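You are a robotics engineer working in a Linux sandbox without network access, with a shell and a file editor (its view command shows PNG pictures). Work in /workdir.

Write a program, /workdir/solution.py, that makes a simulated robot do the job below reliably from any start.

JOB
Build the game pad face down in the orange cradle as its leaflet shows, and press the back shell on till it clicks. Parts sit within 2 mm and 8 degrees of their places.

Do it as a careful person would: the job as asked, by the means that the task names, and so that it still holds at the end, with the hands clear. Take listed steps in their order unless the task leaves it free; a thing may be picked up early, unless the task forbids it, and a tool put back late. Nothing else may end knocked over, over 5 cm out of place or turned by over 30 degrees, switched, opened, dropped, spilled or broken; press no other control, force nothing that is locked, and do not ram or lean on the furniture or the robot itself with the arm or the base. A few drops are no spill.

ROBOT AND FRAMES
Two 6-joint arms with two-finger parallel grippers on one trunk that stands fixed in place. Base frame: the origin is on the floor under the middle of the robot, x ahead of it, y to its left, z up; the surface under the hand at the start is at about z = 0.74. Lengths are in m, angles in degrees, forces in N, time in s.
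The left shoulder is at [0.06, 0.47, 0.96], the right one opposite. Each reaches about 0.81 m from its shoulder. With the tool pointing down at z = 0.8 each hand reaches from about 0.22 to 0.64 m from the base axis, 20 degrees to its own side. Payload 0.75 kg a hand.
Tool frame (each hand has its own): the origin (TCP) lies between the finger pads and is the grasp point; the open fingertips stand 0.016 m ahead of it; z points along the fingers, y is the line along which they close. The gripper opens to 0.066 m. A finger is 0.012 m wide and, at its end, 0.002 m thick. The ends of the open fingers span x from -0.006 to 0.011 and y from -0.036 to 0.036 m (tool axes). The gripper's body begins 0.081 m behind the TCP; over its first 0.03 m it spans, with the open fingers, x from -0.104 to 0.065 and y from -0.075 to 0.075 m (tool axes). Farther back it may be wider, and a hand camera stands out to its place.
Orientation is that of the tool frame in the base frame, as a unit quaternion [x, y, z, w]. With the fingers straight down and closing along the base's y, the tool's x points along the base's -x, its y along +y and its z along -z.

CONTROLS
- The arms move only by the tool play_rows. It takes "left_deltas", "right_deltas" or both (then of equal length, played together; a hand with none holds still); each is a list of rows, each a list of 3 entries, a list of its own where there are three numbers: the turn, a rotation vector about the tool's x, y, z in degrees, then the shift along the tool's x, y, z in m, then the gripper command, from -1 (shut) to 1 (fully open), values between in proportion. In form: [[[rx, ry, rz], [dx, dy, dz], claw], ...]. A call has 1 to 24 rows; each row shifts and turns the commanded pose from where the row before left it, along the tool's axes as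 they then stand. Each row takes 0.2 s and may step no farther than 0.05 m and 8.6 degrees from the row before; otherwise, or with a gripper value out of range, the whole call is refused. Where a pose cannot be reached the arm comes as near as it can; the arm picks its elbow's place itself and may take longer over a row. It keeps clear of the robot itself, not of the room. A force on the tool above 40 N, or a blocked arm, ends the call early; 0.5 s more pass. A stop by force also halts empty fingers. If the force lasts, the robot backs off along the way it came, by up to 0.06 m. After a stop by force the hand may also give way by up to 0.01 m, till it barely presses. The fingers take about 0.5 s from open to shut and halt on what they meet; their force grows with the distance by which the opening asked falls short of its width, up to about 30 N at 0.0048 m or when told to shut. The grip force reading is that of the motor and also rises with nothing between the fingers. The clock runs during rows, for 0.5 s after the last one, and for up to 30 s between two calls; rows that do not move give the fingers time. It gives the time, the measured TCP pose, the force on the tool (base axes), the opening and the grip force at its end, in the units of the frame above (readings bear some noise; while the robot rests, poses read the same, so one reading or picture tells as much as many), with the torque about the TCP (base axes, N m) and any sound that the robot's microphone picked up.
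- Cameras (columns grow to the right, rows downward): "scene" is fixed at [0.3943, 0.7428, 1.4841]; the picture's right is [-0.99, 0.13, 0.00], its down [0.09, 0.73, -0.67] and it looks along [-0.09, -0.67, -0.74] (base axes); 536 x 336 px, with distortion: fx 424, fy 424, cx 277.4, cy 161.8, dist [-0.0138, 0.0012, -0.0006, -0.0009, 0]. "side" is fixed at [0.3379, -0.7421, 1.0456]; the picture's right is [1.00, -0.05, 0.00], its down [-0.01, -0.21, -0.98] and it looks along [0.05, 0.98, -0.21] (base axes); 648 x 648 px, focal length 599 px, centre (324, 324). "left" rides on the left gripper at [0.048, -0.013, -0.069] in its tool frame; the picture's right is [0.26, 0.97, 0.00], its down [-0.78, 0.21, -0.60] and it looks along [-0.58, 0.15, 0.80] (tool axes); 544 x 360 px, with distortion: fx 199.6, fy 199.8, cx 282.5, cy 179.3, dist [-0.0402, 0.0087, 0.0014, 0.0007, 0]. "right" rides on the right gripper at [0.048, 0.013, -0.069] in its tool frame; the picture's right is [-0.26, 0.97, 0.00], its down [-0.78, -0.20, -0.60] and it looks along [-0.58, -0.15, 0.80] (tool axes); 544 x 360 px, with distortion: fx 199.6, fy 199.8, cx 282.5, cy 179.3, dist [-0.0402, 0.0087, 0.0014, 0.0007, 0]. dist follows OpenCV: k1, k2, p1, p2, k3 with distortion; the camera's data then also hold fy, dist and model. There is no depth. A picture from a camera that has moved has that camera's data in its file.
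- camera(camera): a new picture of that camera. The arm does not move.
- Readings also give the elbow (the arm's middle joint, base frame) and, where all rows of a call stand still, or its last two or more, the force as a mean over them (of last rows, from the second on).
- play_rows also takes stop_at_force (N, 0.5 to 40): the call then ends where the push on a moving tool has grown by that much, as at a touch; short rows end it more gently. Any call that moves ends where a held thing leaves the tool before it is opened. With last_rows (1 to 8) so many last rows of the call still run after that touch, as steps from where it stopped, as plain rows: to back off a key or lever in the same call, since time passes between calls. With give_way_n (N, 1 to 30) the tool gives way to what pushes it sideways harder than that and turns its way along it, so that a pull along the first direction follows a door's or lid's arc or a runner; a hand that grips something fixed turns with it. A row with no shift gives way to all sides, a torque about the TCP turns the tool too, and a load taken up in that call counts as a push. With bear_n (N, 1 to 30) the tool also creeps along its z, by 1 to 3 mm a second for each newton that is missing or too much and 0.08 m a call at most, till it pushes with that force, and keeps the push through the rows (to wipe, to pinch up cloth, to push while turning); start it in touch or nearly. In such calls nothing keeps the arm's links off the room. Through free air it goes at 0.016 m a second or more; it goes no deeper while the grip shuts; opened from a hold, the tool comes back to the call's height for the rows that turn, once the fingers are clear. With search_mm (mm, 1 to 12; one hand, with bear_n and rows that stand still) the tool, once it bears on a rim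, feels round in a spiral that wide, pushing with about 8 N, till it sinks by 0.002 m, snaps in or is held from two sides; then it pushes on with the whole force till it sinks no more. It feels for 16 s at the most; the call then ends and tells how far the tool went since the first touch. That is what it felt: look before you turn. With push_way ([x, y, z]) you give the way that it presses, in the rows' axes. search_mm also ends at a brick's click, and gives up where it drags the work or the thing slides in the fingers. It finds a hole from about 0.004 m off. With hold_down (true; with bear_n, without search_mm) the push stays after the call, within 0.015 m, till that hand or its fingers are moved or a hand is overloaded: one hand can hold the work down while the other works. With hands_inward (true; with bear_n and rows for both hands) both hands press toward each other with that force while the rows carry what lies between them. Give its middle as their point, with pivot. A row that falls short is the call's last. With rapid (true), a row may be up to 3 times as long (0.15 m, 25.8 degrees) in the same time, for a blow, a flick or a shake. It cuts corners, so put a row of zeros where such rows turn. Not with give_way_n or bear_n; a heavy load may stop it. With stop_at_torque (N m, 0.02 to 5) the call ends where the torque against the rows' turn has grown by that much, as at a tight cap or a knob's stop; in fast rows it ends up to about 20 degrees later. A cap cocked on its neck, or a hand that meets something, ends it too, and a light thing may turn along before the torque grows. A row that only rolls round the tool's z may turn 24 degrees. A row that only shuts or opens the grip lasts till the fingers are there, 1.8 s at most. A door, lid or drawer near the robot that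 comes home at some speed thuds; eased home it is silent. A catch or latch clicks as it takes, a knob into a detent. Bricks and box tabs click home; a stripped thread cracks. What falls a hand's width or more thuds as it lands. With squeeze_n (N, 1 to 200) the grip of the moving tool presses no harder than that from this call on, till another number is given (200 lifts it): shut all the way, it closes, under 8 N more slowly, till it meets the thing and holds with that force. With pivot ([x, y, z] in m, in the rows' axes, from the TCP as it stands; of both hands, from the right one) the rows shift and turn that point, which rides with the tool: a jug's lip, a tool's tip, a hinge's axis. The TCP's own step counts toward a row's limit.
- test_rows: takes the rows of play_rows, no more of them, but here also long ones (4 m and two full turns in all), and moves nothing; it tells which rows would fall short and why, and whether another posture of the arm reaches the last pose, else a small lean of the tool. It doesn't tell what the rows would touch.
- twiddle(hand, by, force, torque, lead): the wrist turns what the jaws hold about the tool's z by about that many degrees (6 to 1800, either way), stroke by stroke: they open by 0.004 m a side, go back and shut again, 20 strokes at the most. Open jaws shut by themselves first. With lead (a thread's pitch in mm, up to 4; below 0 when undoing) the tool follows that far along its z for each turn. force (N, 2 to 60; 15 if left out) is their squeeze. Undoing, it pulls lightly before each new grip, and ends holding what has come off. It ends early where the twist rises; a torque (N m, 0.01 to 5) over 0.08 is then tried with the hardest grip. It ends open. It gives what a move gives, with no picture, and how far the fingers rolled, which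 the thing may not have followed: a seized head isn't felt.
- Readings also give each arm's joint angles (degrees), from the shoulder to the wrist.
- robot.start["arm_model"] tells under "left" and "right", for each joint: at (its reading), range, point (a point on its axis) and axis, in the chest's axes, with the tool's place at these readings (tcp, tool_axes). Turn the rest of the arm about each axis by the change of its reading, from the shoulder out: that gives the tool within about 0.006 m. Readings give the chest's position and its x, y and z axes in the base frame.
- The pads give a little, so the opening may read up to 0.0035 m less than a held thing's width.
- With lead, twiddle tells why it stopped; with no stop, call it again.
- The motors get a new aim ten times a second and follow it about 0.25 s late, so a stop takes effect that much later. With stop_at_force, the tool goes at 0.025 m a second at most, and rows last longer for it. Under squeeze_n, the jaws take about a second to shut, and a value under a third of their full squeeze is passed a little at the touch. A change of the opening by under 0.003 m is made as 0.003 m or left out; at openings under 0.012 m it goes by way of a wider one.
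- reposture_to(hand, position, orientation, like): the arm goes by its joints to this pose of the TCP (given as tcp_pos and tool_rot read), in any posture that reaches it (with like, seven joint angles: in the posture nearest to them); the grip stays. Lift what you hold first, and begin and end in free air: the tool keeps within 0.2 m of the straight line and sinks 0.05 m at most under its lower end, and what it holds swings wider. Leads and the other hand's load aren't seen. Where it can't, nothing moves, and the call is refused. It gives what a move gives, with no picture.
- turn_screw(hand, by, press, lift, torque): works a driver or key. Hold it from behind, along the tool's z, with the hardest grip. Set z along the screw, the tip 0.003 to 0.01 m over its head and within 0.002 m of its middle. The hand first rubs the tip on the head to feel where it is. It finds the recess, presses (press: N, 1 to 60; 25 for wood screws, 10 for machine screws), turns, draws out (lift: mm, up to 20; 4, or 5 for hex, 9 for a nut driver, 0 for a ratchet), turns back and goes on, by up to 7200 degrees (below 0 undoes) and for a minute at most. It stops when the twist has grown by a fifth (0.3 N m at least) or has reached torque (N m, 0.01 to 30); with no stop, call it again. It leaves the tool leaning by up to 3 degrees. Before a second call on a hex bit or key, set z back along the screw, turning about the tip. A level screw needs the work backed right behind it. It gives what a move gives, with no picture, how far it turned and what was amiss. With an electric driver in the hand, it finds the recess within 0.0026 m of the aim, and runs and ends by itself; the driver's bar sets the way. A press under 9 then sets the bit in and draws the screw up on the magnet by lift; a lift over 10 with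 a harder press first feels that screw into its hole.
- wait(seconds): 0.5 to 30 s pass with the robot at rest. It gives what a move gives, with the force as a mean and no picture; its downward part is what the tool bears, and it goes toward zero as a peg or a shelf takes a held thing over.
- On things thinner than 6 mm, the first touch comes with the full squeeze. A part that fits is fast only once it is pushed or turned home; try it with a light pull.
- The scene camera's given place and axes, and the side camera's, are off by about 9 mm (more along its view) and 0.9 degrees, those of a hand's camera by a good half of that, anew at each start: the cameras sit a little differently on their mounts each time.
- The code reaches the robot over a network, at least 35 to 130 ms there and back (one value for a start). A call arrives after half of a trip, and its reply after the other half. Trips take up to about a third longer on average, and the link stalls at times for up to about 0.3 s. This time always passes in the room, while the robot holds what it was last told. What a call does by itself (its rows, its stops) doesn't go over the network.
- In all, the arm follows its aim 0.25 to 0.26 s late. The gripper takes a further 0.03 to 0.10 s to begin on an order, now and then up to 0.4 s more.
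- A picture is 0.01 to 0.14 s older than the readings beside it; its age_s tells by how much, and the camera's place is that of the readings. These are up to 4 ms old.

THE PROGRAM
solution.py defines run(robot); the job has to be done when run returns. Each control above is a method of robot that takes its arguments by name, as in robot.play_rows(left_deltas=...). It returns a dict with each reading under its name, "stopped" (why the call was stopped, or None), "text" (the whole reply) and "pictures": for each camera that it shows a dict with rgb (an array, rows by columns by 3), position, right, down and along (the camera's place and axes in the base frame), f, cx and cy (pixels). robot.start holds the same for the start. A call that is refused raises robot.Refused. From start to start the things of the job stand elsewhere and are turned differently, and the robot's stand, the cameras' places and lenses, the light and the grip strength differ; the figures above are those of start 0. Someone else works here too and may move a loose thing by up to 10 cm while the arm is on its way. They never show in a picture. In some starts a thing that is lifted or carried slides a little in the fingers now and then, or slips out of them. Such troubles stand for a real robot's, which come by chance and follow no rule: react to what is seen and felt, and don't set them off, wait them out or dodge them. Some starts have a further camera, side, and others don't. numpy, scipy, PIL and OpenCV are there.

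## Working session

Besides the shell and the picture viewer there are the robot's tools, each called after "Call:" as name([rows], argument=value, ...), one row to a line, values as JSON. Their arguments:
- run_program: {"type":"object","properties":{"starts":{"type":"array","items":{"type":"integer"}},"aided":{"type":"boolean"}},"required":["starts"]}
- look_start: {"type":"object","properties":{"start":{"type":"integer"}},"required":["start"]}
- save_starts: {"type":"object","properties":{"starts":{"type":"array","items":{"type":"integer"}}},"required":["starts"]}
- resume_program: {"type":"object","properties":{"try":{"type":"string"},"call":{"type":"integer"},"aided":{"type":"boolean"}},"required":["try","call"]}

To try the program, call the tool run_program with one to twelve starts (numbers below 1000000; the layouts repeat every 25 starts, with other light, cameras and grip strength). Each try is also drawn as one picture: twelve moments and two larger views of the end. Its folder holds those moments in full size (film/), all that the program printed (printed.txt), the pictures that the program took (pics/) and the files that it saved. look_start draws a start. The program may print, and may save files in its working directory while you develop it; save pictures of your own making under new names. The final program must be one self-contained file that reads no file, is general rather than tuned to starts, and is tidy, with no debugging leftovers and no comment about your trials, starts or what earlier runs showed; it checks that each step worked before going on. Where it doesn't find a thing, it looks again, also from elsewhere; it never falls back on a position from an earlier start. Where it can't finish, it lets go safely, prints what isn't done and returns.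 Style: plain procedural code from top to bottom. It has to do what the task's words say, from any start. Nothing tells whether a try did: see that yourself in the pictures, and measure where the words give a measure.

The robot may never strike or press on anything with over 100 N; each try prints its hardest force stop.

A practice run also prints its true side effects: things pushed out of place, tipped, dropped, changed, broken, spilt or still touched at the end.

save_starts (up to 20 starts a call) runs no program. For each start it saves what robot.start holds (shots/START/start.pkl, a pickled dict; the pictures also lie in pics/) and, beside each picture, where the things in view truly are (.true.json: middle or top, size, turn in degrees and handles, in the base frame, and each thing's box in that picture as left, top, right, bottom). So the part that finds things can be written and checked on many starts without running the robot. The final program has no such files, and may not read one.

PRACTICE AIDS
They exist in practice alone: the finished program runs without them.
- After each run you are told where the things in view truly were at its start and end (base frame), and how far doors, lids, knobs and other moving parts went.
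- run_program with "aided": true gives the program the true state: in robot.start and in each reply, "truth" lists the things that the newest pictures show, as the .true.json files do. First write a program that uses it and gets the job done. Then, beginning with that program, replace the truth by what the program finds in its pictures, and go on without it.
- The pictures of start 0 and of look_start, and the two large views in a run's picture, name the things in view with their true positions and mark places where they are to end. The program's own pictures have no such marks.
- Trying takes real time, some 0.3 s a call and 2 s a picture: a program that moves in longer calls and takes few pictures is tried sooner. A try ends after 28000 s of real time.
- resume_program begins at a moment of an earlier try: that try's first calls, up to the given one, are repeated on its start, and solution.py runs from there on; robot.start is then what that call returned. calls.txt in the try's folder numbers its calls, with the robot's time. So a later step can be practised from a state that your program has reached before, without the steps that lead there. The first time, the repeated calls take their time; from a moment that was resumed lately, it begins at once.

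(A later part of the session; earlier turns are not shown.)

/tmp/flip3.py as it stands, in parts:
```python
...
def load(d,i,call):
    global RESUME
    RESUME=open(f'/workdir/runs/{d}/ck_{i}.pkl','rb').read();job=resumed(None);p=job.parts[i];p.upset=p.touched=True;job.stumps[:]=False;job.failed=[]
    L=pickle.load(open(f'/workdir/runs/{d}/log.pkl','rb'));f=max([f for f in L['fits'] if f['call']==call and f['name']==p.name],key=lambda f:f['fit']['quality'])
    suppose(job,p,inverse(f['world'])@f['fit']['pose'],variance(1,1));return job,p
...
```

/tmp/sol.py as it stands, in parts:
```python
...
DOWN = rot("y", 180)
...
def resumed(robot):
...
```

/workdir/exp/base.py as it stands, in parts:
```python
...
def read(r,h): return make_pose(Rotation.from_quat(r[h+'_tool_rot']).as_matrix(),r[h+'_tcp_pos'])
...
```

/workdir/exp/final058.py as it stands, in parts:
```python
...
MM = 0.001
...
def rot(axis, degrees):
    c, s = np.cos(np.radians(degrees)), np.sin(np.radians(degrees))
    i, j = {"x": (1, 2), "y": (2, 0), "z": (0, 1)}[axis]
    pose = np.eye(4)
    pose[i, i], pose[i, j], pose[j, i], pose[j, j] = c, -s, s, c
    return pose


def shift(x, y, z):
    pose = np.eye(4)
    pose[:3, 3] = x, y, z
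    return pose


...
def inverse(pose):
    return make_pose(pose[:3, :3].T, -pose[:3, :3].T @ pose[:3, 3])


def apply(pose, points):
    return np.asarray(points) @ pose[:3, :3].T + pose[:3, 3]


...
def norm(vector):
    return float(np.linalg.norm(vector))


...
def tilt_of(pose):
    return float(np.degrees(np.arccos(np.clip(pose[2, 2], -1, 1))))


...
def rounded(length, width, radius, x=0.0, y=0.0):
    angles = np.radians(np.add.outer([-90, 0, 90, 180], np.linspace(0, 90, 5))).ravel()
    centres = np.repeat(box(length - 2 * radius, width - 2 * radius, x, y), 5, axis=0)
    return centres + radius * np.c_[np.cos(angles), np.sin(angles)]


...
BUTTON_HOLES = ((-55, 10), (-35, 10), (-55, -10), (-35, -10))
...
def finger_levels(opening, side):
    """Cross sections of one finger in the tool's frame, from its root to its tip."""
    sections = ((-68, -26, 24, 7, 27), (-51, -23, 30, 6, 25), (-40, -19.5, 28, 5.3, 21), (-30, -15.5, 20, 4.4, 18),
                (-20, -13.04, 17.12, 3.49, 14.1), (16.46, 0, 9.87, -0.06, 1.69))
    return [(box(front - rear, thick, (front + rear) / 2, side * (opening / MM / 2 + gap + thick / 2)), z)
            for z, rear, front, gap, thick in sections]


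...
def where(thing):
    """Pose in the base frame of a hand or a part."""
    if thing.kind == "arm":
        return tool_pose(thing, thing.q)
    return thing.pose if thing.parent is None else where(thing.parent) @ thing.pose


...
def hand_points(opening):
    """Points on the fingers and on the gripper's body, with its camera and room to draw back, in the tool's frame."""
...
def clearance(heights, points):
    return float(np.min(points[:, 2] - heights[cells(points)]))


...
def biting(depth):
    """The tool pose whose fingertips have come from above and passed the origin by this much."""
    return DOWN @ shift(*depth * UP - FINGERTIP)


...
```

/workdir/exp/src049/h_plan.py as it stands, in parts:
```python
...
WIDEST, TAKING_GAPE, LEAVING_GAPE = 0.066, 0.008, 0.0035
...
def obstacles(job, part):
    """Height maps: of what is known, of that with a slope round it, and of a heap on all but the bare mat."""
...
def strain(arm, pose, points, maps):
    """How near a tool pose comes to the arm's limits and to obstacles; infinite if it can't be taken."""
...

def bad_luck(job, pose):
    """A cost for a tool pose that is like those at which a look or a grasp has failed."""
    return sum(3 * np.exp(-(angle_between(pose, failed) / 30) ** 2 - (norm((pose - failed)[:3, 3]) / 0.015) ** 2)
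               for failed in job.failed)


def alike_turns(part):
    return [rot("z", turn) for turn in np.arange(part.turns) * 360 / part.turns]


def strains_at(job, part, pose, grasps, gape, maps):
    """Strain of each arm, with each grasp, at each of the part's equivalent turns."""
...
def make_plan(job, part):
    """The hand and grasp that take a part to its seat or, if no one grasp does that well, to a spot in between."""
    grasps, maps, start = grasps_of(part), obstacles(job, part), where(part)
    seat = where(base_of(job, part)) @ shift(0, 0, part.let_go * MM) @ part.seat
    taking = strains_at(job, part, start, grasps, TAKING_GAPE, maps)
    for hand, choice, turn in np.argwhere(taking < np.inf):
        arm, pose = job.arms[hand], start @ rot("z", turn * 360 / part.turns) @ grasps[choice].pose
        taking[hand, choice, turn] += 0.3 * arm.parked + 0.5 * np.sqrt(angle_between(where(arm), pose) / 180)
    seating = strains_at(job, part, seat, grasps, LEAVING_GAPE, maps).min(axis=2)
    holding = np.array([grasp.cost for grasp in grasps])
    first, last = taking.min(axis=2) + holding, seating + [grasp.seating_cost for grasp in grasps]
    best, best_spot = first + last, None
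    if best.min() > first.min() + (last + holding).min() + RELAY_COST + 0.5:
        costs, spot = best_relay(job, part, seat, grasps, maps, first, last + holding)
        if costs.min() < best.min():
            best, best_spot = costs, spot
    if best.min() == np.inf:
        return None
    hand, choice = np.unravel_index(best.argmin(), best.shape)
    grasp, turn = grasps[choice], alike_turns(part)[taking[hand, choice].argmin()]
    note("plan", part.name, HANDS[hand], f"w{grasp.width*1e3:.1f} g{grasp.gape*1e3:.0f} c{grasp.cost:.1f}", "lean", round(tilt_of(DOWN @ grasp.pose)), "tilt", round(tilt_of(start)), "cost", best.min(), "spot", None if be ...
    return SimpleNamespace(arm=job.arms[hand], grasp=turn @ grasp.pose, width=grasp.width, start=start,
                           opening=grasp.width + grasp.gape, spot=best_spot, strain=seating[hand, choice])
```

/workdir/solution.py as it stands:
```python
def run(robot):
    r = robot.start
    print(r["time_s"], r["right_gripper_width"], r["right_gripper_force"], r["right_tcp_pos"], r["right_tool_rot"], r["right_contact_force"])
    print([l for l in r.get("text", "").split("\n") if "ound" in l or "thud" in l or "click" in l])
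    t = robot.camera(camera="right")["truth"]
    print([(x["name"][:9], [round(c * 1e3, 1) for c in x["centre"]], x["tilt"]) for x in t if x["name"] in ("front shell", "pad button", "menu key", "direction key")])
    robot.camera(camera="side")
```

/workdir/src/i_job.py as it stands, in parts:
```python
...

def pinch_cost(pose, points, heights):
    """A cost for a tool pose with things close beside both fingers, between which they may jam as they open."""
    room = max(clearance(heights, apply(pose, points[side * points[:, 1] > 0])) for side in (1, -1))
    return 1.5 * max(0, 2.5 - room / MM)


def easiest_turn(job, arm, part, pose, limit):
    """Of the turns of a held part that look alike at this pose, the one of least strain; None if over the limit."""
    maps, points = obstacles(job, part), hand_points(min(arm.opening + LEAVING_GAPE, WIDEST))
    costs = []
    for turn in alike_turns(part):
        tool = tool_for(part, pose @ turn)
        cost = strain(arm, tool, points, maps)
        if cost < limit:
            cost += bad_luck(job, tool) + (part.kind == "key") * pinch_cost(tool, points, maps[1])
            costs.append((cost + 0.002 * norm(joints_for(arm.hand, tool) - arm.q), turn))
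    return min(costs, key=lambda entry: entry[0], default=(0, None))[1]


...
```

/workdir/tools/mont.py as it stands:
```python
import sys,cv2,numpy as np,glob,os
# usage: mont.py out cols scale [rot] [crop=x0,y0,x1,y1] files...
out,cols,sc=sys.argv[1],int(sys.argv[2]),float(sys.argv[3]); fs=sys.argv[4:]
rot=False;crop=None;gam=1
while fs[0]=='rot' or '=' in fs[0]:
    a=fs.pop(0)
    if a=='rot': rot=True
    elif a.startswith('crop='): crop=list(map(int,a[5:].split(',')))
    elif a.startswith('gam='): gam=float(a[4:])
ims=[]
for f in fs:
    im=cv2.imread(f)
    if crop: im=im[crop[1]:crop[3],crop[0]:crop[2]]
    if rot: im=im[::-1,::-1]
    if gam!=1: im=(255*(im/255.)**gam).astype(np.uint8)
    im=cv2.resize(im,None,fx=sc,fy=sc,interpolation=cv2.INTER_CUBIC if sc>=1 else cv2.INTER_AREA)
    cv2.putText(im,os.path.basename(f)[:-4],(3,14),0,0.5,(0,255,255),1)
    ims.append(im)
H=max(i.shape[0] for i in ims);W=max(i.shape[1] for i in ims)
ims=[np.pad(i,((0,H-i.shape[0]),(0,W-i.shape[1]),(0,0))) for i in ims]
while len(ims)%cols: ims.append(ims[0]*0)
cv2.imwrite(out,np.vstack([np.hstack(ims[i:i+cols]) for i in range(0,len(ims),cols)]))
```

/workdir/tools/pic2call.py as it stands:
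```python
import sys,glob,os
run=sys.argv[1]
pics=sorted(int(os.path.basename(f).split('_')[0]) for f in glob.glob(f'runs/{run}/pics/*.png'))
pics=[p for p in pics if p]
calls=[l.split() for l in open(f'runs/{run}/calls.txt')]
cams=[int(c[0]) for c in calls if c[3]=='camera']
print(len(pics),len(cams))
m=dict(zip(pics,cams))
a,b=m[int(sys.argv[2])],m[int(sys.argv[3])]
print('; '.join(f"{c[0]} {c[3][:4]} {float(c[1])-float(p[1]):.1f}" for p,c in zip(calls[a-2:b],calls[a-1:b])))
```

View /workdir/v/m917b.png

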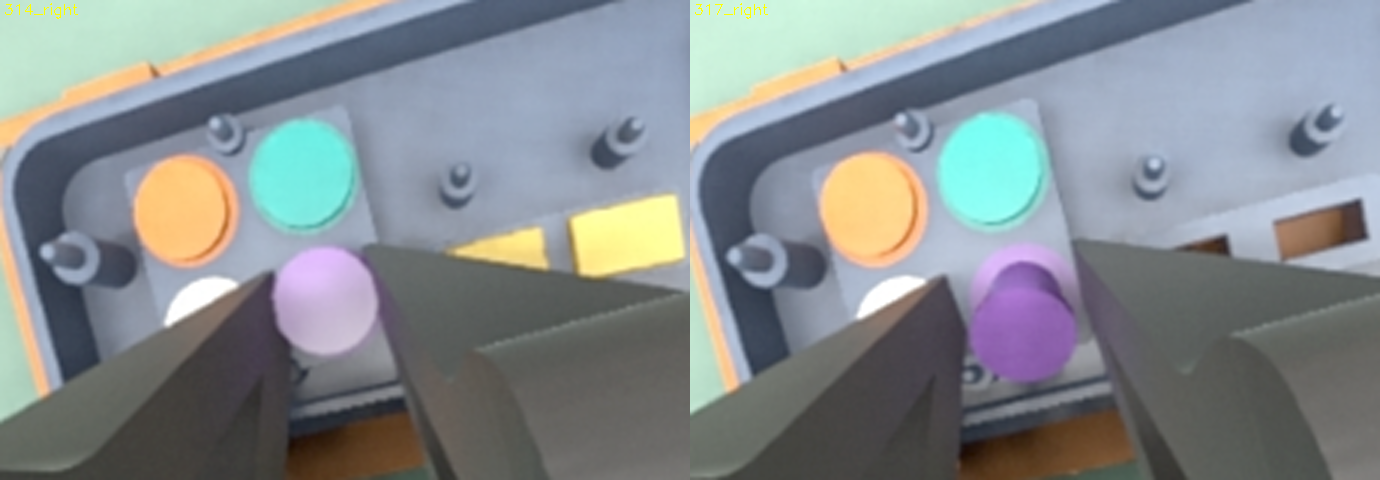

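```bash
cd /workdir && export OMP_NUM_THREADS=1 OPENBLAS_NUM_THREADS=1 && sed -n 112,150p src/c_models.py | cut -c1-170; cat > exp/roomtab.py <<'EOF'
import sys
exec(open('/workdir/exp/final058.py').read())
from scipy.spatial import cKDTree
def cyl(x,y,d,z0,z1):
    return [(x+d/2*np.cos(a)*s,y+d/2*np.sin(a)*s,z) for a in np.linspace(0,6.283,24) for z in np.arange(z1,z0,-.4) for s in (1,)]+[(x,y,z1)]
P=[]
for x,y in ((45, 19), (45, -19), (-45, 19), (-45, -19), (12, 3), (-12, 3)):
    P+=cyl(x,y,5.6,9,11.5)+cyl(x,y,3.15,11.5,16.1)
for x in (72,-72): P+=cyl(x,6,8,9,16.1)+cyl(x,6,4,16,23)
w=np.array(rounded(159.1,49.1,8.4))
for a,b in zip(w,np.roll(w,1,0)):
    for t in np.arange(0,1,.4/max(norm(a-b),.4)):
        for z in np.arange(16.6,10,-.5): P.append((*(a+t*(b-a)),z))
P=np.array(P)
def finger_dist(tool,openings):
    # distance of obstacle points from the (convex) finger ends, mm; negative inside
    L=apply(inverse(tool),P*MM)/MM
    out=[]
    for side in (1,-1):
        best=99
        for op in openings:
            t=np.clip((16.46-L[:,2])/36.46,0,2)
            rear,front=-13.04*t,9.87+7.25*t
            inner=op/2-0.06+3.55*t; outer=inner+1.69+12.41*t
            y=side*L[:,1]
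            d=np.stack([np.maximum((rear-L[:,0])*.94,(L[:,0]-front)*.98),np.maximum(inner-y,(y-outer)*.916),L[:,2]-16.46],1)
            dist=np.where(d.max(1)<0,d.max(1),np.linalg.norm(np.maximum(d,0),axis=1))
            best=min(best,dist.min())
        out.append(best)
    return out
if __name__=='__main__':
    heads=range(-90,91,15)
    for name,(x,y) in zip('ABCD',BUTTON_HOLES):
        print('hole',x,y,' heading',*[f'{h:4d}' for h in heads])
        for lean in (0,10,19,27,34):
            row=[]
            for h in heads:
                base=rot('z',-90)
                btn=base@shift(x*MM,y*MM,(9.1-12.4+6.8)*MM)@rot('z',90+h)
                tool=btn@shift(0,0,14.4*MM)@rot('y',-lean)@rot('z',0)@biting(3.5*MM)
                if tool[0,0]*np.cos(np.radians(h))+tool[1,0]*np.sin(np.radians(h))<0: tool=btn@shift(0,0,14.4*MM)@rot('z',180)@rot('y',lean)@biting(3.5*MM)
                row.append(min(finger_dist(inverse(base)@tool,(14,16,18))))
            print(f'   lean {lean:3d}         ',*[f'{r:4.1f}' for r in row])
EOF
python exp/roomtab.py
```

```text
def make_part(name, kind, faces, turns, seat, grips, **own_heights):
    """turns: how many turns about z look alike; grips: (x, y, z, turn of the hand, width)."""
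    mesh = make_mesh(faces)
    return SimpleNamespace(name=name, kind=kind, mesh=mesh, paint=faces[0][0], size=np.ptp(mesh.start, axis=0),
                           turns=turns, seat=shift(*np.array(seat) * MM), grips=grips, pose=None, parent=None,
                           sure=False, touched=False, upset=False, done=False, tries=0, missed=[], hints=[],
                           **{**KINDS[kind], **own_heights})


def make_parts():
    """The cradle, then the parts in the order of the leaflet."""
    across = [(x, 0, 9, turn, 58) for turn in (0, 180) for x in (0, -20, 20, -38, 38)]
    pins = (0, 19), (0, -19)
    sides = [(0, y, 1, 90, 38) for y in (0, -6, 6, -10, 10)] + [(x, 0, 1, 0, 46) for x in (0, -8, 8)]
    menu_key = key_faces("yellow", box(11.4, 5.2), box(15, 9.4), 11.4, 13.8)
    return [
        make_part("cradle", "cradle", cradle_faces(), 2, (0, 0, 0), []),
        make_part("front shell", "shell", front_shell_faces(["steel"] * 4), 1, (0, 0, 11), across),
        *[make_part(name, "key", menu_key, 2, (x, -11, -2.5), [(0, 0, 12.6, 0, 9.4), (0, 0, 12.6, 90, 15)],
                    gate=11.4, inside=8.4) for name, x in (("first menu key", -9.5), ("second menu key", 9.5))],
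        make_part("direction key", "key", key_faces("black", cross(25.3, 8.3), circle(30, corners=32), 12.4, 14.6),
                  4, (45, 0, -3.5), [(0, 0, 13.5, turn, 30) for turn in range(0, 90, 15)]),
        *[make_part(colour + " button", "key", button_faces(colour), 24, (0, 0, -3.3), [(0, 0, 13.4, 0, 15)])
          for colour in BUTTON_COLOURS],
        make_part("menu contact pad", "pad", pad_faces("pink", 36, 26, ((12, 8), (-12, 8)), ((9.5, -6), (-9.5, -6))),
                  1, (0, -5, 11.5), [(0, y, 1, turn, 36) for y in (6.5, 3, 0, -4) for turn in (90, 270)]
                  + [(x, 0, 1, turn, 26) for x in (0, -7, 7) for turn in (0, 180)]),
        make_part("direction contact pad", "pad", pad_faces("grey", 38, 46, pins, circle(2, corners=4) * (10, 9.5)),
                  2, (45, 0, 11.5), sides),
        make_part("button contact pad", "pad", pad_faces("lime", 38, 46, pins, box(20, 20)), 2, (-45, 0, 11.5), sides),
        make_part("circuit board", "board", board_faces(), 1, (0, 0, 16.1),
                  [(0, 11, 7, turn, 27.8 if turn % 180 else 13.8) for turn in range(0, 360, 90)]),
        make_part("back shell", "lid", back_shell_faces(), 2, (0, 0, 14), across[:5]),
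    ]

hole -55 10  heading  -90  -75  -60  -45  -30  -15    0   15   30   45   60   75   90
   lean   0           2.7  1.8  1.7  2.4  1.9 -0.7  0.6 -0.3  0.2  0.5 -0.1  0.2  2.7
   lean  10           2.3  2.2  2.0  2.7  0.3 -1.4  0.3 -0.2  0.4  0.4 -0.4  0.1  2.3
   lean  19           1.8  2.5  2.3  1.1 -1.2 -1.9  0.1 -0.0  0.5  0.3 -0.7 -0.2  1.8
   lean  27           1.3  2.5  2.1 -0.7 -2.6 -2.2  0.0  0.4  0.6  0.2 -1.0 -0.5  1.3
   lean  34           0.8  2.7  1.6 -1.9 -3.0 -2.5 -0.0  0.8  0.7  0.1 -1.2 -0.9  0.7
hole -35 10  heading  -90  -75  -60  -45  -30  -15    0   15   30   45   60   75   90
   lean   0           2.7  0.2 -0.1  0.4  0.2 -0.4  2.1  4.3  3.9  2.4  1.7  1.8  2.7
   lean  10           2.3  0.1 -0.4  0.4  0.4 -0.2  1.9  4.1  4.2  2.7  2.0  2.2  2.3
   lean  19           1.8 -0.2 -0.7  0.3  0.5 -0.0  1.6  3.8  4.0  2.8  2.3  2.5  1.8
   lean  27           1.3 -0.5 -1.0  0.2  0.6  0.4  1.7  3.8  3.9  2.7  2.2  2.5  1.3
   lean  34           0.6 -0.9 -1.2  0.1  0.7  0.8  2.2  4.0  4.0  2.9  2.5  2.7  0.8
hole -55 -10  heading  -90  -75  -60  -45  -30  -15    0   15   30   45   60   75   90
   lean   0           2.7  0.5 -0.1  0.5  0.2 -0.4  1.8  4.0  3.6  2.2  1.5  1.7  2.7
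   lean  10           2.3  0.3  0.1  0.5 -0.0 -0.6  1.6  3.5  2.9  1.6  1.0  1.2  2.3
   lean  19           1.8  0.1  0.3  0.5 -0.2 -0.9  1.1  2.9  2.1  0.9  0.4  0.7  1.8
   lean  27           0.8  0.1 -0.1  0.2 -0.4 -1.2  0.6  2.2  1.3  0.2 -0.1  0.1  1.3
   lean  34          -1.0 -0.3 -0.5 -0.2 -0.6 -1.5  0.1  1.4  0.5 -0.3 -0.6 -0.4  0.7
hole -35 -10  heading  -90  -75  -60  -45  -30  -15    0   15   30   45   60   75   90
   lean   0           2.7  1.7  1.5  2.2  3.6  3.9  1.8 -0.4  0.2  0.4 -0.1  0.4  2.7
   lean  10           2.3  1.2  1.0  1.6  2.9  3.5  1.6 -0.6 -0.0  0.5  0.1  0.3  2.3
   lean  19           1.8  0.7  0.4  0.9  2.1  2.9  1.1 -0.8 -0.2  0.5  0.4  0.2  1.8
   lean  27           1.3  0.1 -0.1  0.2  1.3  2.2  0.6 -1.1 -0.4  0.2 -0.1  0.1  1.3
   lean  34           0.6 -0.3 -0.5 -0.2  0.4  1.4  0.1 -1.4 -0.6 -0.3 -0.6 -0.4  0.8
```

```bash
cd /workdir && sed -n 1,18p src/c_models.py; cat tools/plancases.py; grep -n "^def make_mesh" -A28 src/b_mesh.py | grep -n "start\|end" | cut -c1-160
```

```text
# ---------------------------------------------------------------- the game pad, its cradle and the fingers

PAINT = {"mat": (96, 135, 116), "vague": (30, 30, 30), "finger": (30, 32, 30), "navy": (72, 80, 108),
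         "cradle": (205, 125, 62), "steel": (170, 170, 170), "black": (58, 57, 60), "charcoal": (78, 78, 84),
         "yellow": (220, 185, 70), "orange": (225, 125, 55), "teal": (50, 155, 150), "purple": (130, 70, 175),
         "white": (215, 213, 205), "grey": (145, 145, 150), "lime": (120, 190, 118), "pink": (222, 140, 160),
         "green": (55, 140, 85)}
BUTTON_COLOURS = ("orange", "teal", "white", "purple")
BUTTON_HOLES = ((-55, 10), (-35, 10), (-55, -10), (-35, -10))
FINGERTIP = np.array([4.9, 0, 16.46]) * MM


def pin(x, y, boss, boss_top, width, waist, top):
    levels = [(circle(size, x, y, 12), z) for size, z in ((width, boss_top), (width, waist), (0.54 * width, top))]
    return slab("navy", circle(boss, x, y, 16), 3, boss_top) + loft("navy", levels)


exec(open('/workdir/tools/off.py').read())
C=pickle.load(open('/workdir/exp/cases2.pkl','rb'))
def case(k):
    global RESUME
    d,i,c,T=C[k];RESUME=open(f'/workdir/runs/{d}/ck_2.pkl','rb').read();job=resumed(None);p=job.parts[i];p.upset=p.touched=True;job.stumps[:]=False;job.failed=[]
    suppose(job,p,where(job.shell)@T,variance(1,1));return job,p
if sys.argv[0].endswith('plancases.py'):
  for k in map(int,sys.argv[1:]) if sys.argv[1:] else range(len(C)):
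    job,p=case(k);t=time.time();DEV.notes.clear();plan=make_plan(job,p)
    s=plan and strain(plan.arm,where(p)@plan.grasp,hand_points(plan.opening),obstacles(job,p))
    print(k,p.name[:6],(apply(C[k][3],p.size*UP/2)*1e3).round().astype(int).tolist(),' '.join(DEV.notes[-1].split(' q ')[0].replace('array','').split(p.name)[1].split()) if DEV.notes else None,f"take {s or 0:.1f} {time.time()-t:.0f}s",'<<<' if not plan or s>12 else '')
6:54-        start=np.vstack([loop for _, loop in loops]),
7:55-        end=np.vstack([np.roll(loop, -1, axis=0) for _, loop in loops]),
```

```bash
cd /workdir && cat tools/off.py | head -30; sed -n 436,575p src/i_job.py; ls -d runs/*/ck_2.pkl | sed 's/runs\///; s/\/ck_2.pkl//' | tr '\n' ' ' | cut -c1-2500
```

```text
import sys,pickle,time,json,glob
sys.path.insert(0,'/workdir/tools')
import build as _b, truth as _t
_src=_b.build();open('/tmp/sol.py','w').write(_src)
exec(compile(_src,'/tmp/sol.py','exec'))
DEV.replay=True
def overlay(view,bodies,owner=None,margin=20,gam=.7):
    c,s=window_for(view,bodies,owner,margin) if owner is not None else (np.zeros(2,int),view.size)
    z=4 if s.max()<150 else 2 if s.max()<400 else 1
    d=render(view,bodies,c,s,z);im=np.clip(cut_out(view,c,s),0,255)
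    im=cv2.resize((255*(im/255)**gam).astype('u1'),None,fx=z,fy=z,interpolation=cv2.INTER_CUBIC)
    n=d.normal[d.face];pa=d.paint[d.face];e=np.zeros(d.face.shape,bool)
    e[1:]|=(np.abs(n[1:]-n[:-1]).sum(2)>.62)|(pa[1:]!=pa[:-1])|(np.abs(d.near[1:]-d.near[:-1])>.3);e[:,1:]|=(np.abs(n[:,1:]-n[:,:-1]).sum(2)>.62)|(pa[:,1:]!=pa[:,:-1])|(np.abs(d.near[:,1:]-d.near[:,:-1])>.3)
    im[e]=im[e]*.45+np.array([255,0,0])*.55
    return im[:,:,::-1].copy()
def sheet(ims,out,cols,w,labels=None):
    h=int(w*np.median([i.shape[0]/i.shape[1] for i in ims]));o=[]
    for n,i in enumerate(ims):
        k=min(w/i.shape[1],h/i.shape[0]);i=cv2.resize(i,None,fx=k,fy=k,interpolation=cv2.INTER_AREA if k<1 else cv2.INTER_LINEAR)[:h,:w]
        o.append(np.pad(i,((0,h-i.shape[0]),(0,w-i.shape[1]),(0,0))))
        if labels: cv2.putText(o[-1],str(labels[n]),(2,12),0,.42,(0,255,255),1)
    while len(o)%cols:o.append(o[0]*0)
    cv2.imwrite(out,np.vstack([np.hstack(o[i:i+cols]) for i in range(0,len(o),cols)]))
class Stop(BaseException): pass
class Replay:
    class Refused(Exception): pass
    def __init__(s,d,upto=10**9):
        s.L=pickle.load(open(glob.glob(f'/workdir/runs/{d}*/log.pkl')[0] if '_' not in d else f'/workdir/runs/{d}/log.pkl','rb'));s.start=s.L['start'];s.i=0;s.upto=upto
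        globals()['RESUME']=s.L.get('resume')
        DEV.calls.clear();DEV.notes.clear();DEV.fits.clear();DEV.leads.clear()
def begin(robot):
    """Set up the two arms, the parts and the filter."""
    arms, parts = [], make_parts()
    for index, hand in enumerate(HANDS):
        reading = read_pose(robot.start, hand)
        arms.append(SimpleNamespace(
            kind="arm", hand=hand, slot=len(ARM_DOUBT) * index + np.arange(len(ARM_DOUBT)),
            errors=np.zeros(len(ARM_DOUBT)), q=joints_for(hand, reading), command=reading, in_step=False,
            parked=False, opening=robot.start[hand + "_gripper_width"], claw=1.0, empty_at=0.0, eye_quality=-1.0,
            lead=LEAD.copy(), lead_doubt=np.diag(LEAD_DOUBT.ravel() ** 2), learnt_at=np.zeros(6)))
        calibrate_camera(arms[-1], robot.start["pictures"][hand])
    for index, part in enumerate(parts):
        part.slot = 2 * len(ARM_DOUBT) + 6 * index + np.arange(6)
    job = SimpleNamespace(robot=robot, reply=robot.start, arms=arms, parts=parts, cradle=parts[0],
                          shell=parts[1], bare=np.zeros(MAP_SIZE, bool), free=np.zeros(MAP_SIZE, bool),
                          stumps=np.zeros(MAP_SIZE, bool), failed=[], riders=[],
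                          doubt=np.diag(np.r_[ARM_DOUBT, ARM_DOUBT, np.zeros(6 * len(parts))] ** 2))
    for arm in arms:
        correct(job, where(arm)[:3, :3] @ sensitivity(job, arm)[3:], np.diag(TCP_DOUBT ** -2), np.zeros(3), 0)
    return job


def move_part(job, plan, part):
    """Carry out one plan. True if the part was let go at its seat."""
    try:
        if not pick_up(job, plan, part):
            return False
        if plan.spot is None and put_in(job, plan, part):
            return True
        put_down(job, plan, part)
    except Dropped:
        print("The", part.name, "has slipped out of the fingers.")
        note("LOST", part.name, truth_of(part))  #dev
        let_go(job, plan.arm, part, None)
        if apart(where(part), where(base_of(job, part)) @ part.seat) < 0.004:
            return True
        lose(job, part)
    return False


def review(job, arm, latest):
    """Look over the assembly again. What has left its seat is no longer done, unless a lost part may hide it."""
    arm.claw = 1.0
    travel(job, arm, side_view(job, arm, middle_of(job.shell), survey_pose(arm, *FIRST_ROUND[-1]), 0.16))
    view, riders = look(job, arm), [part for part in job.parts if part.done and part.parent is job.shell]
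    job.shell.sure = track(job, view, job.shell)
    unseen = [part for part in riders if not seen_in_place(job, view, part)]
    note("REVIEW", job.shell.sure, [part.name for part in unseen if lies_open(job, part)])  #dev
    if job.shell.sure or check_seat(job, arm, job.shell):
        for part in unseen[::-1]:
            if latest.pose is not None and lies_open(job, part):
                check_seat(job, arm, part)
        return
    job.riders = riders + [latest] * (not latest.done and (latest.pose is None or latest.parent is job.shell))
    for part in job.riders:
        part.done = False
        suppose(job, part, None, 0)


def lies_open(job, part):
    return clearance(height_map(job, part), apply(where(part), [part.size * UP])) > -MM


def restore_riders(job):
    """The front shell is back in the cradle: until they are looked at, take the parts it held to be in it."""
    while job.riders:
        part = job.riders.pop()
        part.done = True
        suppose(job, part, part.seat, variance(1, 0.5), job.shell)


def advance(job, part):
    """One try at bringing a part into its seat, or to a spot from which it can get there."""
    plan = hover_over(job, part)
    if plan is None:
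        return
    if not (move_part(job, plan, part) and check_seat(job, plan.arm, part)):
        if plan.spot is None and part.kind in ("key", "pad", "board"):
            review(job, plan.arm, part)
        return
    job.failed.clear()
    if part.kind == "lid":
        part.done = press_home(job, plan.arm, part)
    elif part is job.shell and not job.riders:
        part.done = read_rings(job, plan.arm)
    elif part is job.shell or still_to_do(job)[0].kind in ("pad", "board"):
        restore_riders(job)
        review(job, plan.arm, part)


def look_round(job):
    """Get a first view of the table with both hands. False if the cradle can't be found."""
    for arm, spot in product(job.arms[::-1], FIRST_ROUND):
        survey_from(job, arm, spot)
    if not search(job, job.cradle):
        return False
    if yaw_of(job.cradle.pose) > 0:
        job.shell.seat = job.shell.seat @ rot("z", 180)
    return True


def still_to_do(job):
    return [part for part in job.parts if part is not job.cradle and not part.done]


def assemble(job):
    """Fit the parts in the leaflet's order, until all are in or one can't be found or fitted."""
    while still_to_do(job):
        part = still_to_do(job)[0]
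        if not part.tries: checkpoint(job, part)  #dev
        part.tries += 1
        if part.tries > MOST_TRIES or not find(job, part):
            return
        advance(job, part)


def run(robot):
    job = begin(robot)
    if look_round(job):
        assemble(job)
    for arm in job.arms:
        if not arm.parked:
            travel(job, arm, PARK[arm.hand])
    if still_to_do(job):
        print("The game pad is not finished. Not fitted:", ", ".join(part.name for part in still_to_do(job)))
    else:
        print("The game pad is built and its back shell has clicked home.")


012_start10 016_start1 016_start10 016_start4 016_start7 017_start1 017_start10 017_start5 017_start6 017_start7 017_start9 019_start1 019_start10 019_start11 019_start12 019_start5 019_start6 019_start7 019_start9 020_start113 020_start114 020_start115 020_start116 020_start117 020_start118 020_start119 020_start120 020_start121 020_start122 020_start123 020_start124 021_start100 021_start102 021_start103 021_start104 021_start108 021_start116 021_start117 021_start121 021_start124 021_start143 021_start145 021_start147 023_start102 023_start104 023_start116 023_start121 023_start147 024_start201 024_start205 024_start206 024_start207 024_start209 024_start210 024_start211 024_start212 024_start213 024_start214 024_start215 024_start219 026_start201 026_start205 026_start206 026_start207 026_start210 026_start212 026_start213 026_start215 027_start300 027_start302 027_start303 027_start304 027_start308 027_start316 027_start317 027_start318 027_start320 027_start321 027_start322 027_start323 028_start301 028_start305 028_start306 028_start307 028_start309 028_start310 028_start311 028_start312 028_start313 028_start314 028_start315 028_start324 029_start313 029_start400 029_start401 029_start402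 029_start403 029_start404 029_start405 029_start406 029_start407 029_start408 029_start409 029_start410 030_start313 030_start400 030_start401 030_start402 030_start403 030_start404 030_start405 030_start406 030_start407 030_start408 030_start409 030_start410 032_start400 032_start401 032_start402 032_start403 032_start404 032_start405 032_start406 032_start407 032_start408 032_start409 033_start405 033_start406 033_start409 033_start411 033_start412 033_start413 033_start414 033_start415 034_start423 034_start424 034_start425 034_start426 034_start427 034_start428 034_start429 034_start430 034_start431 034_start432 034_start433 034_start434 035_start435 035_start436 035_start437 035_start438 035_start439 035_start440 035_start441 035_start442 035_start443 035_start444 035_start445 035_start449 047_start622 056_start701 056_start703 056_start706 056_start712 056_start715 056_start724 058_start817 
```

```bash
cd /workdir && export OMP_NUM_THREADS=1 OPENBLAS_NUM_THREADS=1 && rm -rf exp/src058 && cp -r src exp/src058 && python - <<'EOF'
import re
p='src/h_plan.py';s=open(p).read()
s=s.replace('''def bad_luck(job, pose):''','''def pin_cost(job, part, pose, opening):
    """A cost for letting go of a key where a finger would open against a pin of the shell, and so jolt it."""
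    if part.kind != "key":
        return 0
    corners = job.shell.mesh.start
    x, y, z = apply(inverse(pose) @ where(job.shell), corners[corners[:, 2] > 0.011]).T / MM
    (root, root_z), (tip, tip_z) = finger_levels(opening, 1)[-2:]
    share, across = np.maximum(tip_z - z, 0)[:, None] / (tip_z - root_z), np.c_[x, abs(y)]
    low, high = (end(tip, 0) + share * (end(root, 0) - end(tip, 0)) for end in (np.min, np.max))
    gaps = np.c_[np.maximum(low - (0, LEAVING_GAPE / MM / 2) - across, across - high), z - tip_z]
    rooms = np.linalg.norm(np.maximum(gaps, 0), axis=1)
    return sum(0.8 * (3 - rooms[side * y > 0].min(initial=3)) ** 2 for side in (1, -1))


def bad_luck(job, pose):''')
s=s.replace('''    seating = strains_at(job, part, seat, grasps, LEAVING_GAPE, maps).min(axis=2)
''','''    pins = [[pin_cost(job, part, seat @ turn @ grasp.pose, grasp.width + LEAVING_GAPE) for turn in alike_turns(part)]
            for grasp in grasps]
    seating = np.min(strains_at(job, part, seat, grasps, LEAVING_GAPE, maps) + pins, axis=2)
''')
open(p,'w').write(s)
p='src/i_job.py';s=open(p).read()
a=s.index('def pinch_cost');b=s.index('def easiest_turn')
s=s[:a]+s[b:]
s=s.replace('''    maps, points = obstacles(job, part), hand_points(min(arm.opening + LEAVING_GAPE, WIDEST))
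    costs = []
''','''    maps, opening, costs = obstacles(job, part), min(arm.opening + LEAVING_GAPE, WIDEST), []
''').replace('''        cost = strain(arm, tool, points, maps)
        if cost < limit:
            cost += bad_luck(job, tool) + (part.kind == "key") * pinch_cost(tool, points, maps[1])
''','''        cost = strain(arm, tool, hand_points(opening), maps)
        if cost < limit:
            cost += bad_luck(job, tool) + pin_cost(job, part, tool, opening + MM)
''')
open(p,'w').write(s)
EOF
cat > exp/pinplan.py <<'EOF'
exec(open('/workdir/tools/off.py').read())
new=pin_cost
def old_pinch(pose, points, heights):
    room = max(clearance(heights, apply(pose, points[side * points[:, 1] > 0])) for side in (1, -1))
    return 1.5 * max(0, 2.5 - room / MM)
def describe(job,p,isold):
    global pin_cost
    pin_cost=(lambda *a:0) if isold else new
    keep=p.pose.copy(); txt=''
    for _ in range(3):
        plan=make_plan(job,p)
        if plan is None: return 'NONE',0,0
        if plan.spot is None: break
        txt+='R'; p.pose=plan.spot
    seat=where(job.shell)@shift(0,0,p.let_go*MM)@p.seat; maps=obstacles(job,p); op=plan.width+LEAVING_GAPE
    best=min(((strain(plan.arm,t,hand_points(op-.0013),maps)+(old_pinch(t,hand_points(op-.0013),maps[1]) if isold else new(job,p,t,op)),i,t) for i,t in enumerate(seat@u@plan.grasp for u in alike_turns(p))))
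    t=best[2]; p.pose=keep
    c=new(job,p,t,op)
    return f"{txt:1s}{plan.arm.hand[0]}{tilt_of(DOWN@t):2.0f}/{np.degrees(np.arctan2(t[1,0],t[0,0])):4.0f} {c:3.1f}",c,len(txt)
out=[]
for d in sys.argv[1:]:
    rows=[[],[]]
    for k in range(2,9):
        RESUME=open(glob.glob(f'/workdir/runs/03[45]_start{d}/ck_{k}.pkl')[0],'rb').read();job=resumed(None);p=job.parts[k]
        if p.pose is None: continue
        for j in (0,1):
            s,c,r=describe(job,p,j==0);rows[j].append(s);out.append((j,k,c,r))
    print(d,'old',' | '.join(rows[0]));print(d,'new',' | '.join(rows[1]),flush=True)
o=np.array(out)
for j in (0,1):
    m=o[o[:,0]==j];print(j,'relays',m[:,3].sum(),'cost>1',(m[:,2]>1).sum(),'cost>2',(m[:,2]>2).sum(),'cost>4',(m[:,2]>4).sum(),'of',len(m))
EOF
(time python exp/pinplan.py 423 424 425 426 427 428 > /tmp/a.txt 2>&1) 2>&1 | grep real & python exp/pinplan.py 429 435 440 442 436 449 > /tmp/b.txt 2>&1; wait; cat /tmp/a.txt /tmp/b.txt
```

```text
real	0m54.335s
423 old  r27/  90 0.0 | Rr19/  -0 0.0 | Rr19/-120 0.1 | Rl19/ -60 0.0 |  r34/  30 0.0 |  r27/  30 0.0 |  l27/ 150 0.0
423 new  r27/  90 0.0 | Rr19/  -0 0.0 | Rr19/-135 0.0 | Rl19/ -60 0.0 |  r34/  30 0.0 |  r27/  30 0.0 |  l27/ 150 0.0
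424 old Rr19/  -0 0.0 | Rr10/ 180 0.0 | Rr10/ 180 0.0 |  r27/-105 4.5 |  r19/-135 0.0 |  r34/-165 0.0 | Rr19/-120 3.8
424 new Rr19/  -0 0.0 | Rr10/ 180 0.0 | Rr10/ 180 0.0 |  r27/ -90 0.1 |  r19/-135 0.0 |  r34/-165 0.0 | Rr19/  90 0.0
425 old  r27/  90 0.0 |  l10/   0 0.0 |  l19/ 135 0.0 |  l10/-105 3.2 |  l10/ -90 0.0 | Rl 0/ -90 0.0 |  r27/-135 3.3
425 new  r27/  90 0.0 |  l10/   0 0.0 |  l19/ 135 0.0 |  l10/ -90 0.0 |  l10/ -90 0.0 | Rl 0/ -90 0.0 | Rl 0/ -75 0.0
426 old Rr10/  90 0.0 | Rr 0/  90 0.0 | Rr10/ 150 0.0 |  r19/  90 0.2 |  l27/ -30 2.8 |  r10/  75 0.0 |  r10/  75 3.2
426 new Rr10/  90 0.0 | Rr 0/  90 0.0 | Rr10/-120 0.0 |  r19/  90 0.2 |  l27/  90 0.1 |  r10/  75 0.0 |  r10/  90 0.0
427 old  l27/ -90 0.0 | Rr 0/   0 0.0 | Rr10/-180 0.0 |  r19/  75 5.5 |  r27/   0 0.4 |  l19/ -90 0.0 |  l19/ -30 0.0
427 new  l27/ -90 0.0 | Rr 0/   0 0.0 | Rr10/-180 0.0 |  r19/  90 0.2 |  r27/  90 0.0 |  l19/ -90 0.0 |  l19/ -30 0.0
428 old Rl19/ -90 0.0 |  l19/ -90 0.0 |  r34/ 180 0.0 |  l10/ -75 0.0 | Rl19/  -0 0.4 |  l34/  15 0.8 |  l19/ -15 0.0
428 new Rl19/ -90 0.0 |  l19/ -90 0.0 |  r34/ 180 0.0 |  l10/ -75 0.0 | Rl19/ -90 0.2 |  l34/  30 0.0 |  l19/ -15 0.0
0 relays 15.0 cost>1 7 cost>2 7 cost>4 2 of 42
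1 relays 16.0 cost>1 0 cost>2 0 cost>4 0 of 42
429 old  r19/ -90 0.0 | Rr10/   0 0.0 |  r27/ 150 0.0 |  r27/-105 4.5 |  r34/-105 0.0 |  r19/  30 0.0 |  l27/ -30 0.0
429 new  r19/ -90 0.0 | Rr10/   0 0.0 |  r27/ 150 0.0 | Rl27/ -60 0.0 |  r34/-105 0.0 |  r19/  30 0.0 |  l27/ -30 0.0
435 old  l10/   0 0.0 |  l10/ -90 0.0 |  l19/ 135 0.0 | Rl 0/ -75 0.0 |  l10/  15 0.0 | Rl 0/-165 0.0 |  r27/-120 3.1
435 new  l10/   0 0.0 |  l10/ -90 0.0 |  l19/ 135 0.0 | Rl 0/ -75 0.0 |  l10/  15 0.0 | Rl 0/-165 0.0 | Rl 0/ -75 0.0
440 old  l27/ -90 0.0 |  l27/ -90 0.0 | Rr19/-120 0.1 | Rl19/ -75 0.0 |  r27/  30 0.0 |  r27/  30 0.0 |  r27/-135 3.3
440 new  l27/ -90 0.0 |  l27/ -90 0.0 | Rr19/-120 0.1 | Rl19/ -75 0.0 |  r27/  30 0.0 |  r27/  30 0.0 | Rl19/ -30 0.0
442 old  r10/  90 0.0 | Rr 0/  91 0.0 |  r19/-150 0.9 |  l27/ 106 0.0 |  l27/ -30 2.8 |  r10/  76 0.0 |  r27/   1 2.9
442 new  r10/  90 0.0 | Rr 0/  91 0.0 |  r19/ -60 0.1 |  l27/ 106 0.0 |  l34/  90 0.6 |  r10/  76 0.0 |  r27/ 106 0.0
436 old  r10/  91 0.0 | Rr 0/  91 0.0 |  r34/ 166 0.0 |  r19/-104 3.4 |  r10/  76 0.0 |  r19/  16 0.0 |  r10/  76 3.2
436 new  r10/  91 0.0 | Rr 0/  91 0.0 |  r34/ 166 0.0 |  r19/ -89 0.0 |  r10/  76 0.0 |  r19/  16 0.0 |  r10/  91 0.0
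449 old Rr19/  -0 0.0 | Rr10/ 180 0.0 | Rr10/ 180 0.0 |  r27/-105 4.5 |  r19/  60 0.0 |  r34/  15 0.8 | Rr19/  60 3.8
449 new Rr19/  -0 0.0 | Rr10/ 180 0.0 | Rr10/ 180 0.0 |  r34/ -90 0.6 |  r19/  60 0.0 |  r34/-165 0.0 | Rr19/  90 0.0
0 relays 11.0 cost>1 9 cost>2 9 cost>4 2 of 42
1 relays 14.0 cost>1 0 cost>2 0 cost>4 0 of 42
```

```bash
cd /workdir; python - <<'EOF'
import glob,json,os
import numpy as np
for f in sorted(glob.glob('/workdir/runs/065_start911/pics/*.json'),key=lambda f:int(os.path.basename(f).split('_')[0]))[4:130]:
    j=json.load(open(f)); p=j['position']
    print(os.path.basename(f)[:5],'%d,%d,%d'%tuple(np.array(p)*100),end='; ')
EOF
```

```text
007_r 29,-15,107; 009_r 36,-19,107; 012_r 41,-15,106; 016_l 29,15,107; 018_l 36,19,107; 020_l 41,14,106; 024_r 40,6,87; 027_r 40,6,86; 031_r 40,8,84; 034_r 42,-6,88; 037_r 47,-6,86; 047_r 54,-9,88; 049_r 53,-8,88; 051_r 56,-9,84; 055_r 53,-15,87; 057_r 53,-15,84; 064_r 53,-14,85; 067_r 45,-2,88; 069_r 46,-2,86; 077_r 49,-14,88; 081_l 40,9,84; 085_l 42,7,86; 087_l 42,7,83; 092_l 43,7,83; 094_l 24,-2,83; 103_r 19,2,86; 107_r 25,1,87; 109_r 25,1,84; 116_r 25,1,84; 118_r 40,-6,87; 120_r 40,-6,85; 134_r 35,-4,86; 136_r 47,-4,85; 140_r 47,-7,82; 142_r 48,-6,80; 146_r 49,-5,80; 149_r 38,-9,83; 151_r 38,-9,82; 160_r 36,-8,86; 162_r 48,-15,85; 165_r 50,-16,85; 167_r 51,-16,82; 172_r 51,-16,82; 174_r 44,-7,85; 176_r 44,-7,83; 185_r 42,-9,86; 187_r 36,-5,87; 189_r 35,-7,88; 192_r 37,-9,90; 194_r 47,-7,87; 196_r 42,-5,87; 199_r 39,1,89; 202_r 44,0,89; 204_r 45,0,87; 210_r 35,-7,88; 212_r 40,-7,87; 216_r 43,-9,85; 218_r 43,-8,83; 223_r 44,-8,83; 227_r 48,0,88; 229_r 48,0,87; 239_r 51,-9,88; 242_r 37,2,86; 244_r 35,-7,88; 246_r 37,-9,90; 248_r 47,-7,87; 250_r 42,-5,87; 253_r 39,1,89; 256_r 44,-2,89; 258_r 45,-1,87; 264_r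 35,-7,88; 266_r 45,-11,86; 270_r 46,-11,84; 272_r 46,-10,83; 278_r 35,-7,88; 280_r 48,-11,88; 284_r 40,-5,86; 286_r 40,-4,85; 297_r 35,-7,88; 300_r 46,-11,86; 303_r 45,-11,85; 305_r 37,-10,89; 307_r 47,-7,87; 310_r 42,-5,87; 312_r 39,1,89; 316_l 40,3,86; 319_l 41,6,85; 321_l 40,4,86; 323_l 41,3,83; 336_l 39,3,85; 340_r 38,-21,85; 343_r 46,-20,88; 345_r 53,-11,85; 348_r 55,-18,87; 350_r 54,-18,84; 354_r 54,-18,84; 356_r 49,0,88; 358_r 49,0,86; 368_r 55,-9,88; 370_r 58,-16,87; 373_r 54,-8,88; 375_r 55,-7,85; 380_r 55,-7,85; 382_r 46,0,88; 384_r 46,0,86; 393_r 52,-7,88; 397_r 69,-33,85; 400_r 63,-28,87; 402_r 64,-29,85; 406_r 64,-29,85; 408_r 48,-3,88; 410_r 47,-3,87; 426_r 44,-11,86; 429_r 34,-7,88; 431_r 21,2,85; 434_r 20,-4,86; 436_r 21,-4,83; 440_r 21,-4,83; 442_r 40,-5,86; 444_r 40,-5,84; 453_r 36,-3,87; 455_r 35,-7,88; 458_l 38,10,86; 461_l 24,12,86; 463_l 24,12,83; 468_l 24,13,83; 
```

```bash
cd /workdir && python tools/mont.py v/m911.png 4 1.15 crop=90,0,420,220 gam=0.8 runs/065_start911/pics/{174,176,185,187,204,210,223,229,239,258,278,286}_right.png
```

```text
(no output)
```

View /workdir/v/m911.png

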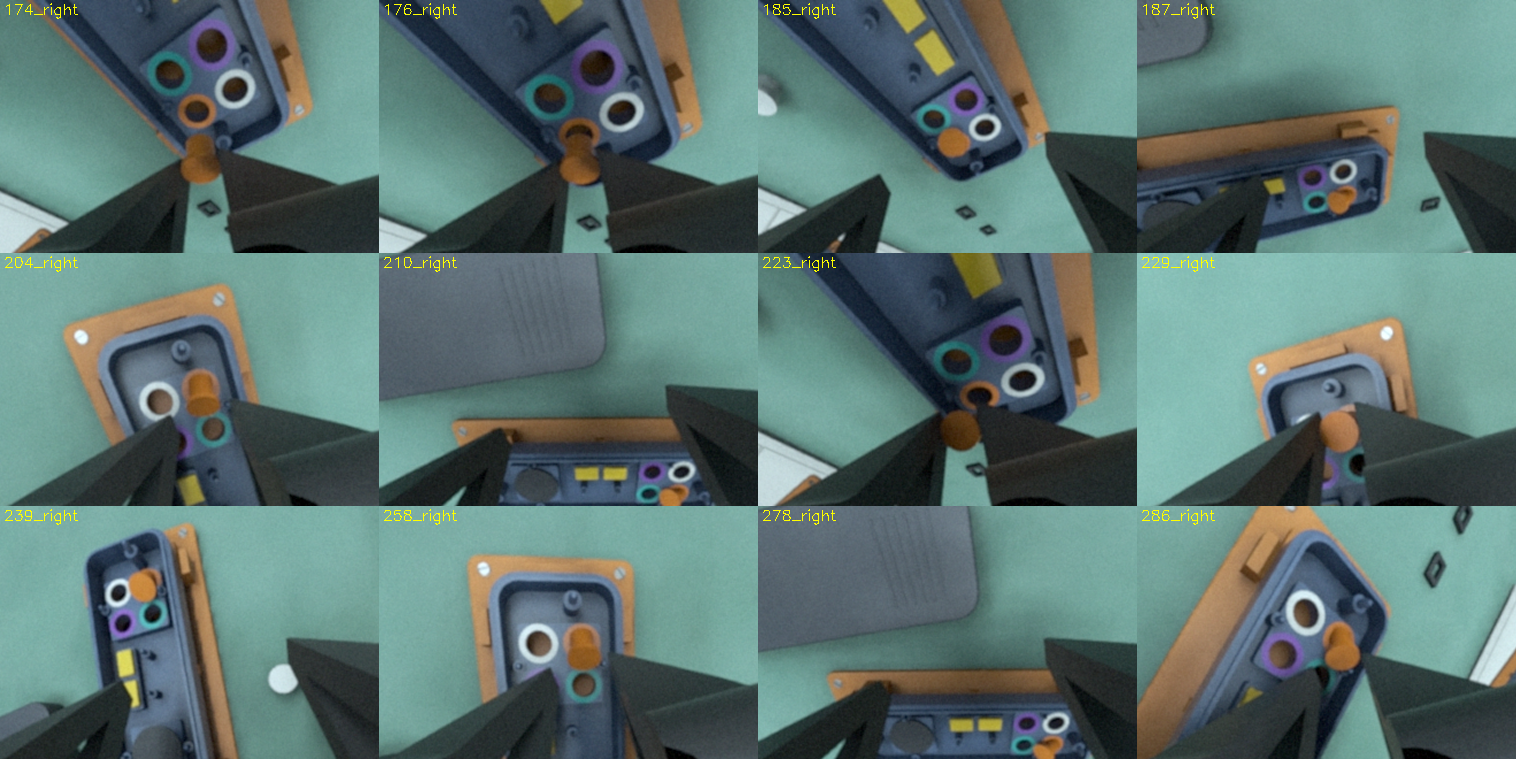

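```bash
cd /workdir && python tools/pic2call.py 065_start911 176 185; python tools/pic2call.py 065_start911 229 239; cat > exp/peek2.py <<'EOF'
def run(robot):
    r = robot.start
    def show(r):
        t = robot.camera(camera="right")["truth"]
        print(r["time_s"], r["right_gripper_width"], r["right_gripper_force"], r["right_tcp_pos"], r["right_tool_rot"],
              [(x["name"][:9], [round(c * 1e3) for c in x["centre"]], x["tilt"]) for x in t if x["name"] in ("front shell", "pad button") and x["centre"][2] > .75])
    show(r)
    show(robot.play_rows(right_deltas=[[[0, 0, 0], [0, 0, 0], (r["right_gripper_width"] + .004) / .033 - 1]], squeeze_n=200))
    show(robot.wait(seconds=0.5))
EOF
cp exp/peek2.py solution.py
```

```text
156 156
150 came 0.1; 151 play 1.2; 152 play 1.0; 153 play 0.9; 154 play 1.3; 155 play 1.6; 156 play 1.0; 157 play 1.6; 158 came 0.1
156 156
197 came 0.2; 198 play 1.1; 199 play 1.0; 200 play 1.0; 201 play 1.0; 202 play 0.9; 203 play 1.0; 204 play 1.6; 205 play 1.4; 206 play 1.8; 207 came 0.1
```

Call:
resume_program(try="065_start911", call=153, aided=true)

```text
start 911: the program ran to its end; ended at 205 s after 5 calls; force stops 0; side effects: none; picture: runs/073_start911/film.png
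truly, at the start (base frame, m): front shell middle [0.394, 0.083, 0.752], turned -102.0 degrees; direction key middle [0.563, -0.011, 0.747], turned -137.0 degrees; pad button middle [0.583, -0.187, 0.747], turned -128.0 degrees; pad button middle [0.486, -0.212, 0.747], turned 83.0 degrees; pad button middle [0.539, -0.083, 0.747], turned -97.0 degrees; pad button middle [0.615, -0.277, 0.747], turned -32.0 degrees; menu key middle [0.525, -0.18, 0.747], turned -94.0 degrees; menu key middle [0.491, 0.07, 0.747], turned -114.0 degrees; direction contact pad middle [0.287, 0.16, 0.742], turned -76.0 degrees; button contact pad middle [0.249, 0.026, 0.748], turned -80.0 degrees; menu contact pad middle [0.266, -0.049, 0.75], turned -86.0 degrees; pad circuit board middle [0.268, -0.2, 0.753], turned -100.0 degrees; back shell middle [0.367, -0.147, 0.748], turned -82.0 degrees; clock oscillator middle [0.415, -0.375, 0.751], turned -90.0 degrees; program chip middle [0.47, -0.375, 0.749], turned -90.0 degrees; relay middle [0.415, -0.44, 0.758], turned -90.0 degrees
truly, at the end (base frame, m): front shell middle [0.463, -0.065, 0.763], turned -90.0 degrees; direction key middle [0.463, -0.11, 0.755], turned -180.0 degrees; pad button middle [0.473, -0.01, 0.755], turned -47.0 degrees; pad button middle [0.486, -0.212, 0.747], turned 83.0 degrees; pad button middle [0.539, -0.083, 0.747], turned -97.0 degrees; pad button middle [0.615, -0.277, 0.747], turned -32.0 degrees; menu key middle [0.452, -0.055, 0.755], turned -89.0 degrees; menu key middle [0.452, -0.074, 0.755], turned -90.0 degrees; direction contact pad middle [0.287, 0.16, 0.742], turned -76.0 degrees; button contact pad middle [0.249, 0.026, 0.748], turned -80.0 degrees; menu contact pad middle [0.266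, -0.049, 0.75], turned -86.0 degrees; pad circuit board middle [0.268, -0.2, 0.753], turned -100.0 degrees; back shell middle [0.367, -0.147, 0.748], turned -82.0 degrees; leaflet middle [0.723, -0.034, 0.873], turned -93.0 degrees; contact cleaner can middle [0.283, 0.615, 0.792], turned -90.0 degrees; pink cloth middle [0.466, 0.383, 0.759], its own corners [[0.438, 0.344, 0.741], [0.393, 0.415, 0.76], [0.396, 0.357, 0.757], [0.597, 0.319, 0.757]], 23% lying open
202.5 0.0138 33.1 [0.4736, -0.0098, 0.7801] [-0.615, 0.769, 0.107, 0.137] [('front she', [463, -65, 763], 0), ('pad butto', [474, -9, 763], 2)]
203.9 0.0178 0.0 [0.4722, -0.0092, 0.7796] [-0.617, 0.768, 0.106, 0.135] [('front she', [463, -65, 763], 0), ('pad butto', [473, -10, 755], 0)]
205.0 0.0178 0.1 [0.4722, -0.0092, 0.7796] [-0.617, 0.768, 0.106, 0.135] [('front she', [463, -65, 763], 0), ('pad butto', [473, -10, 755], 0)]
```

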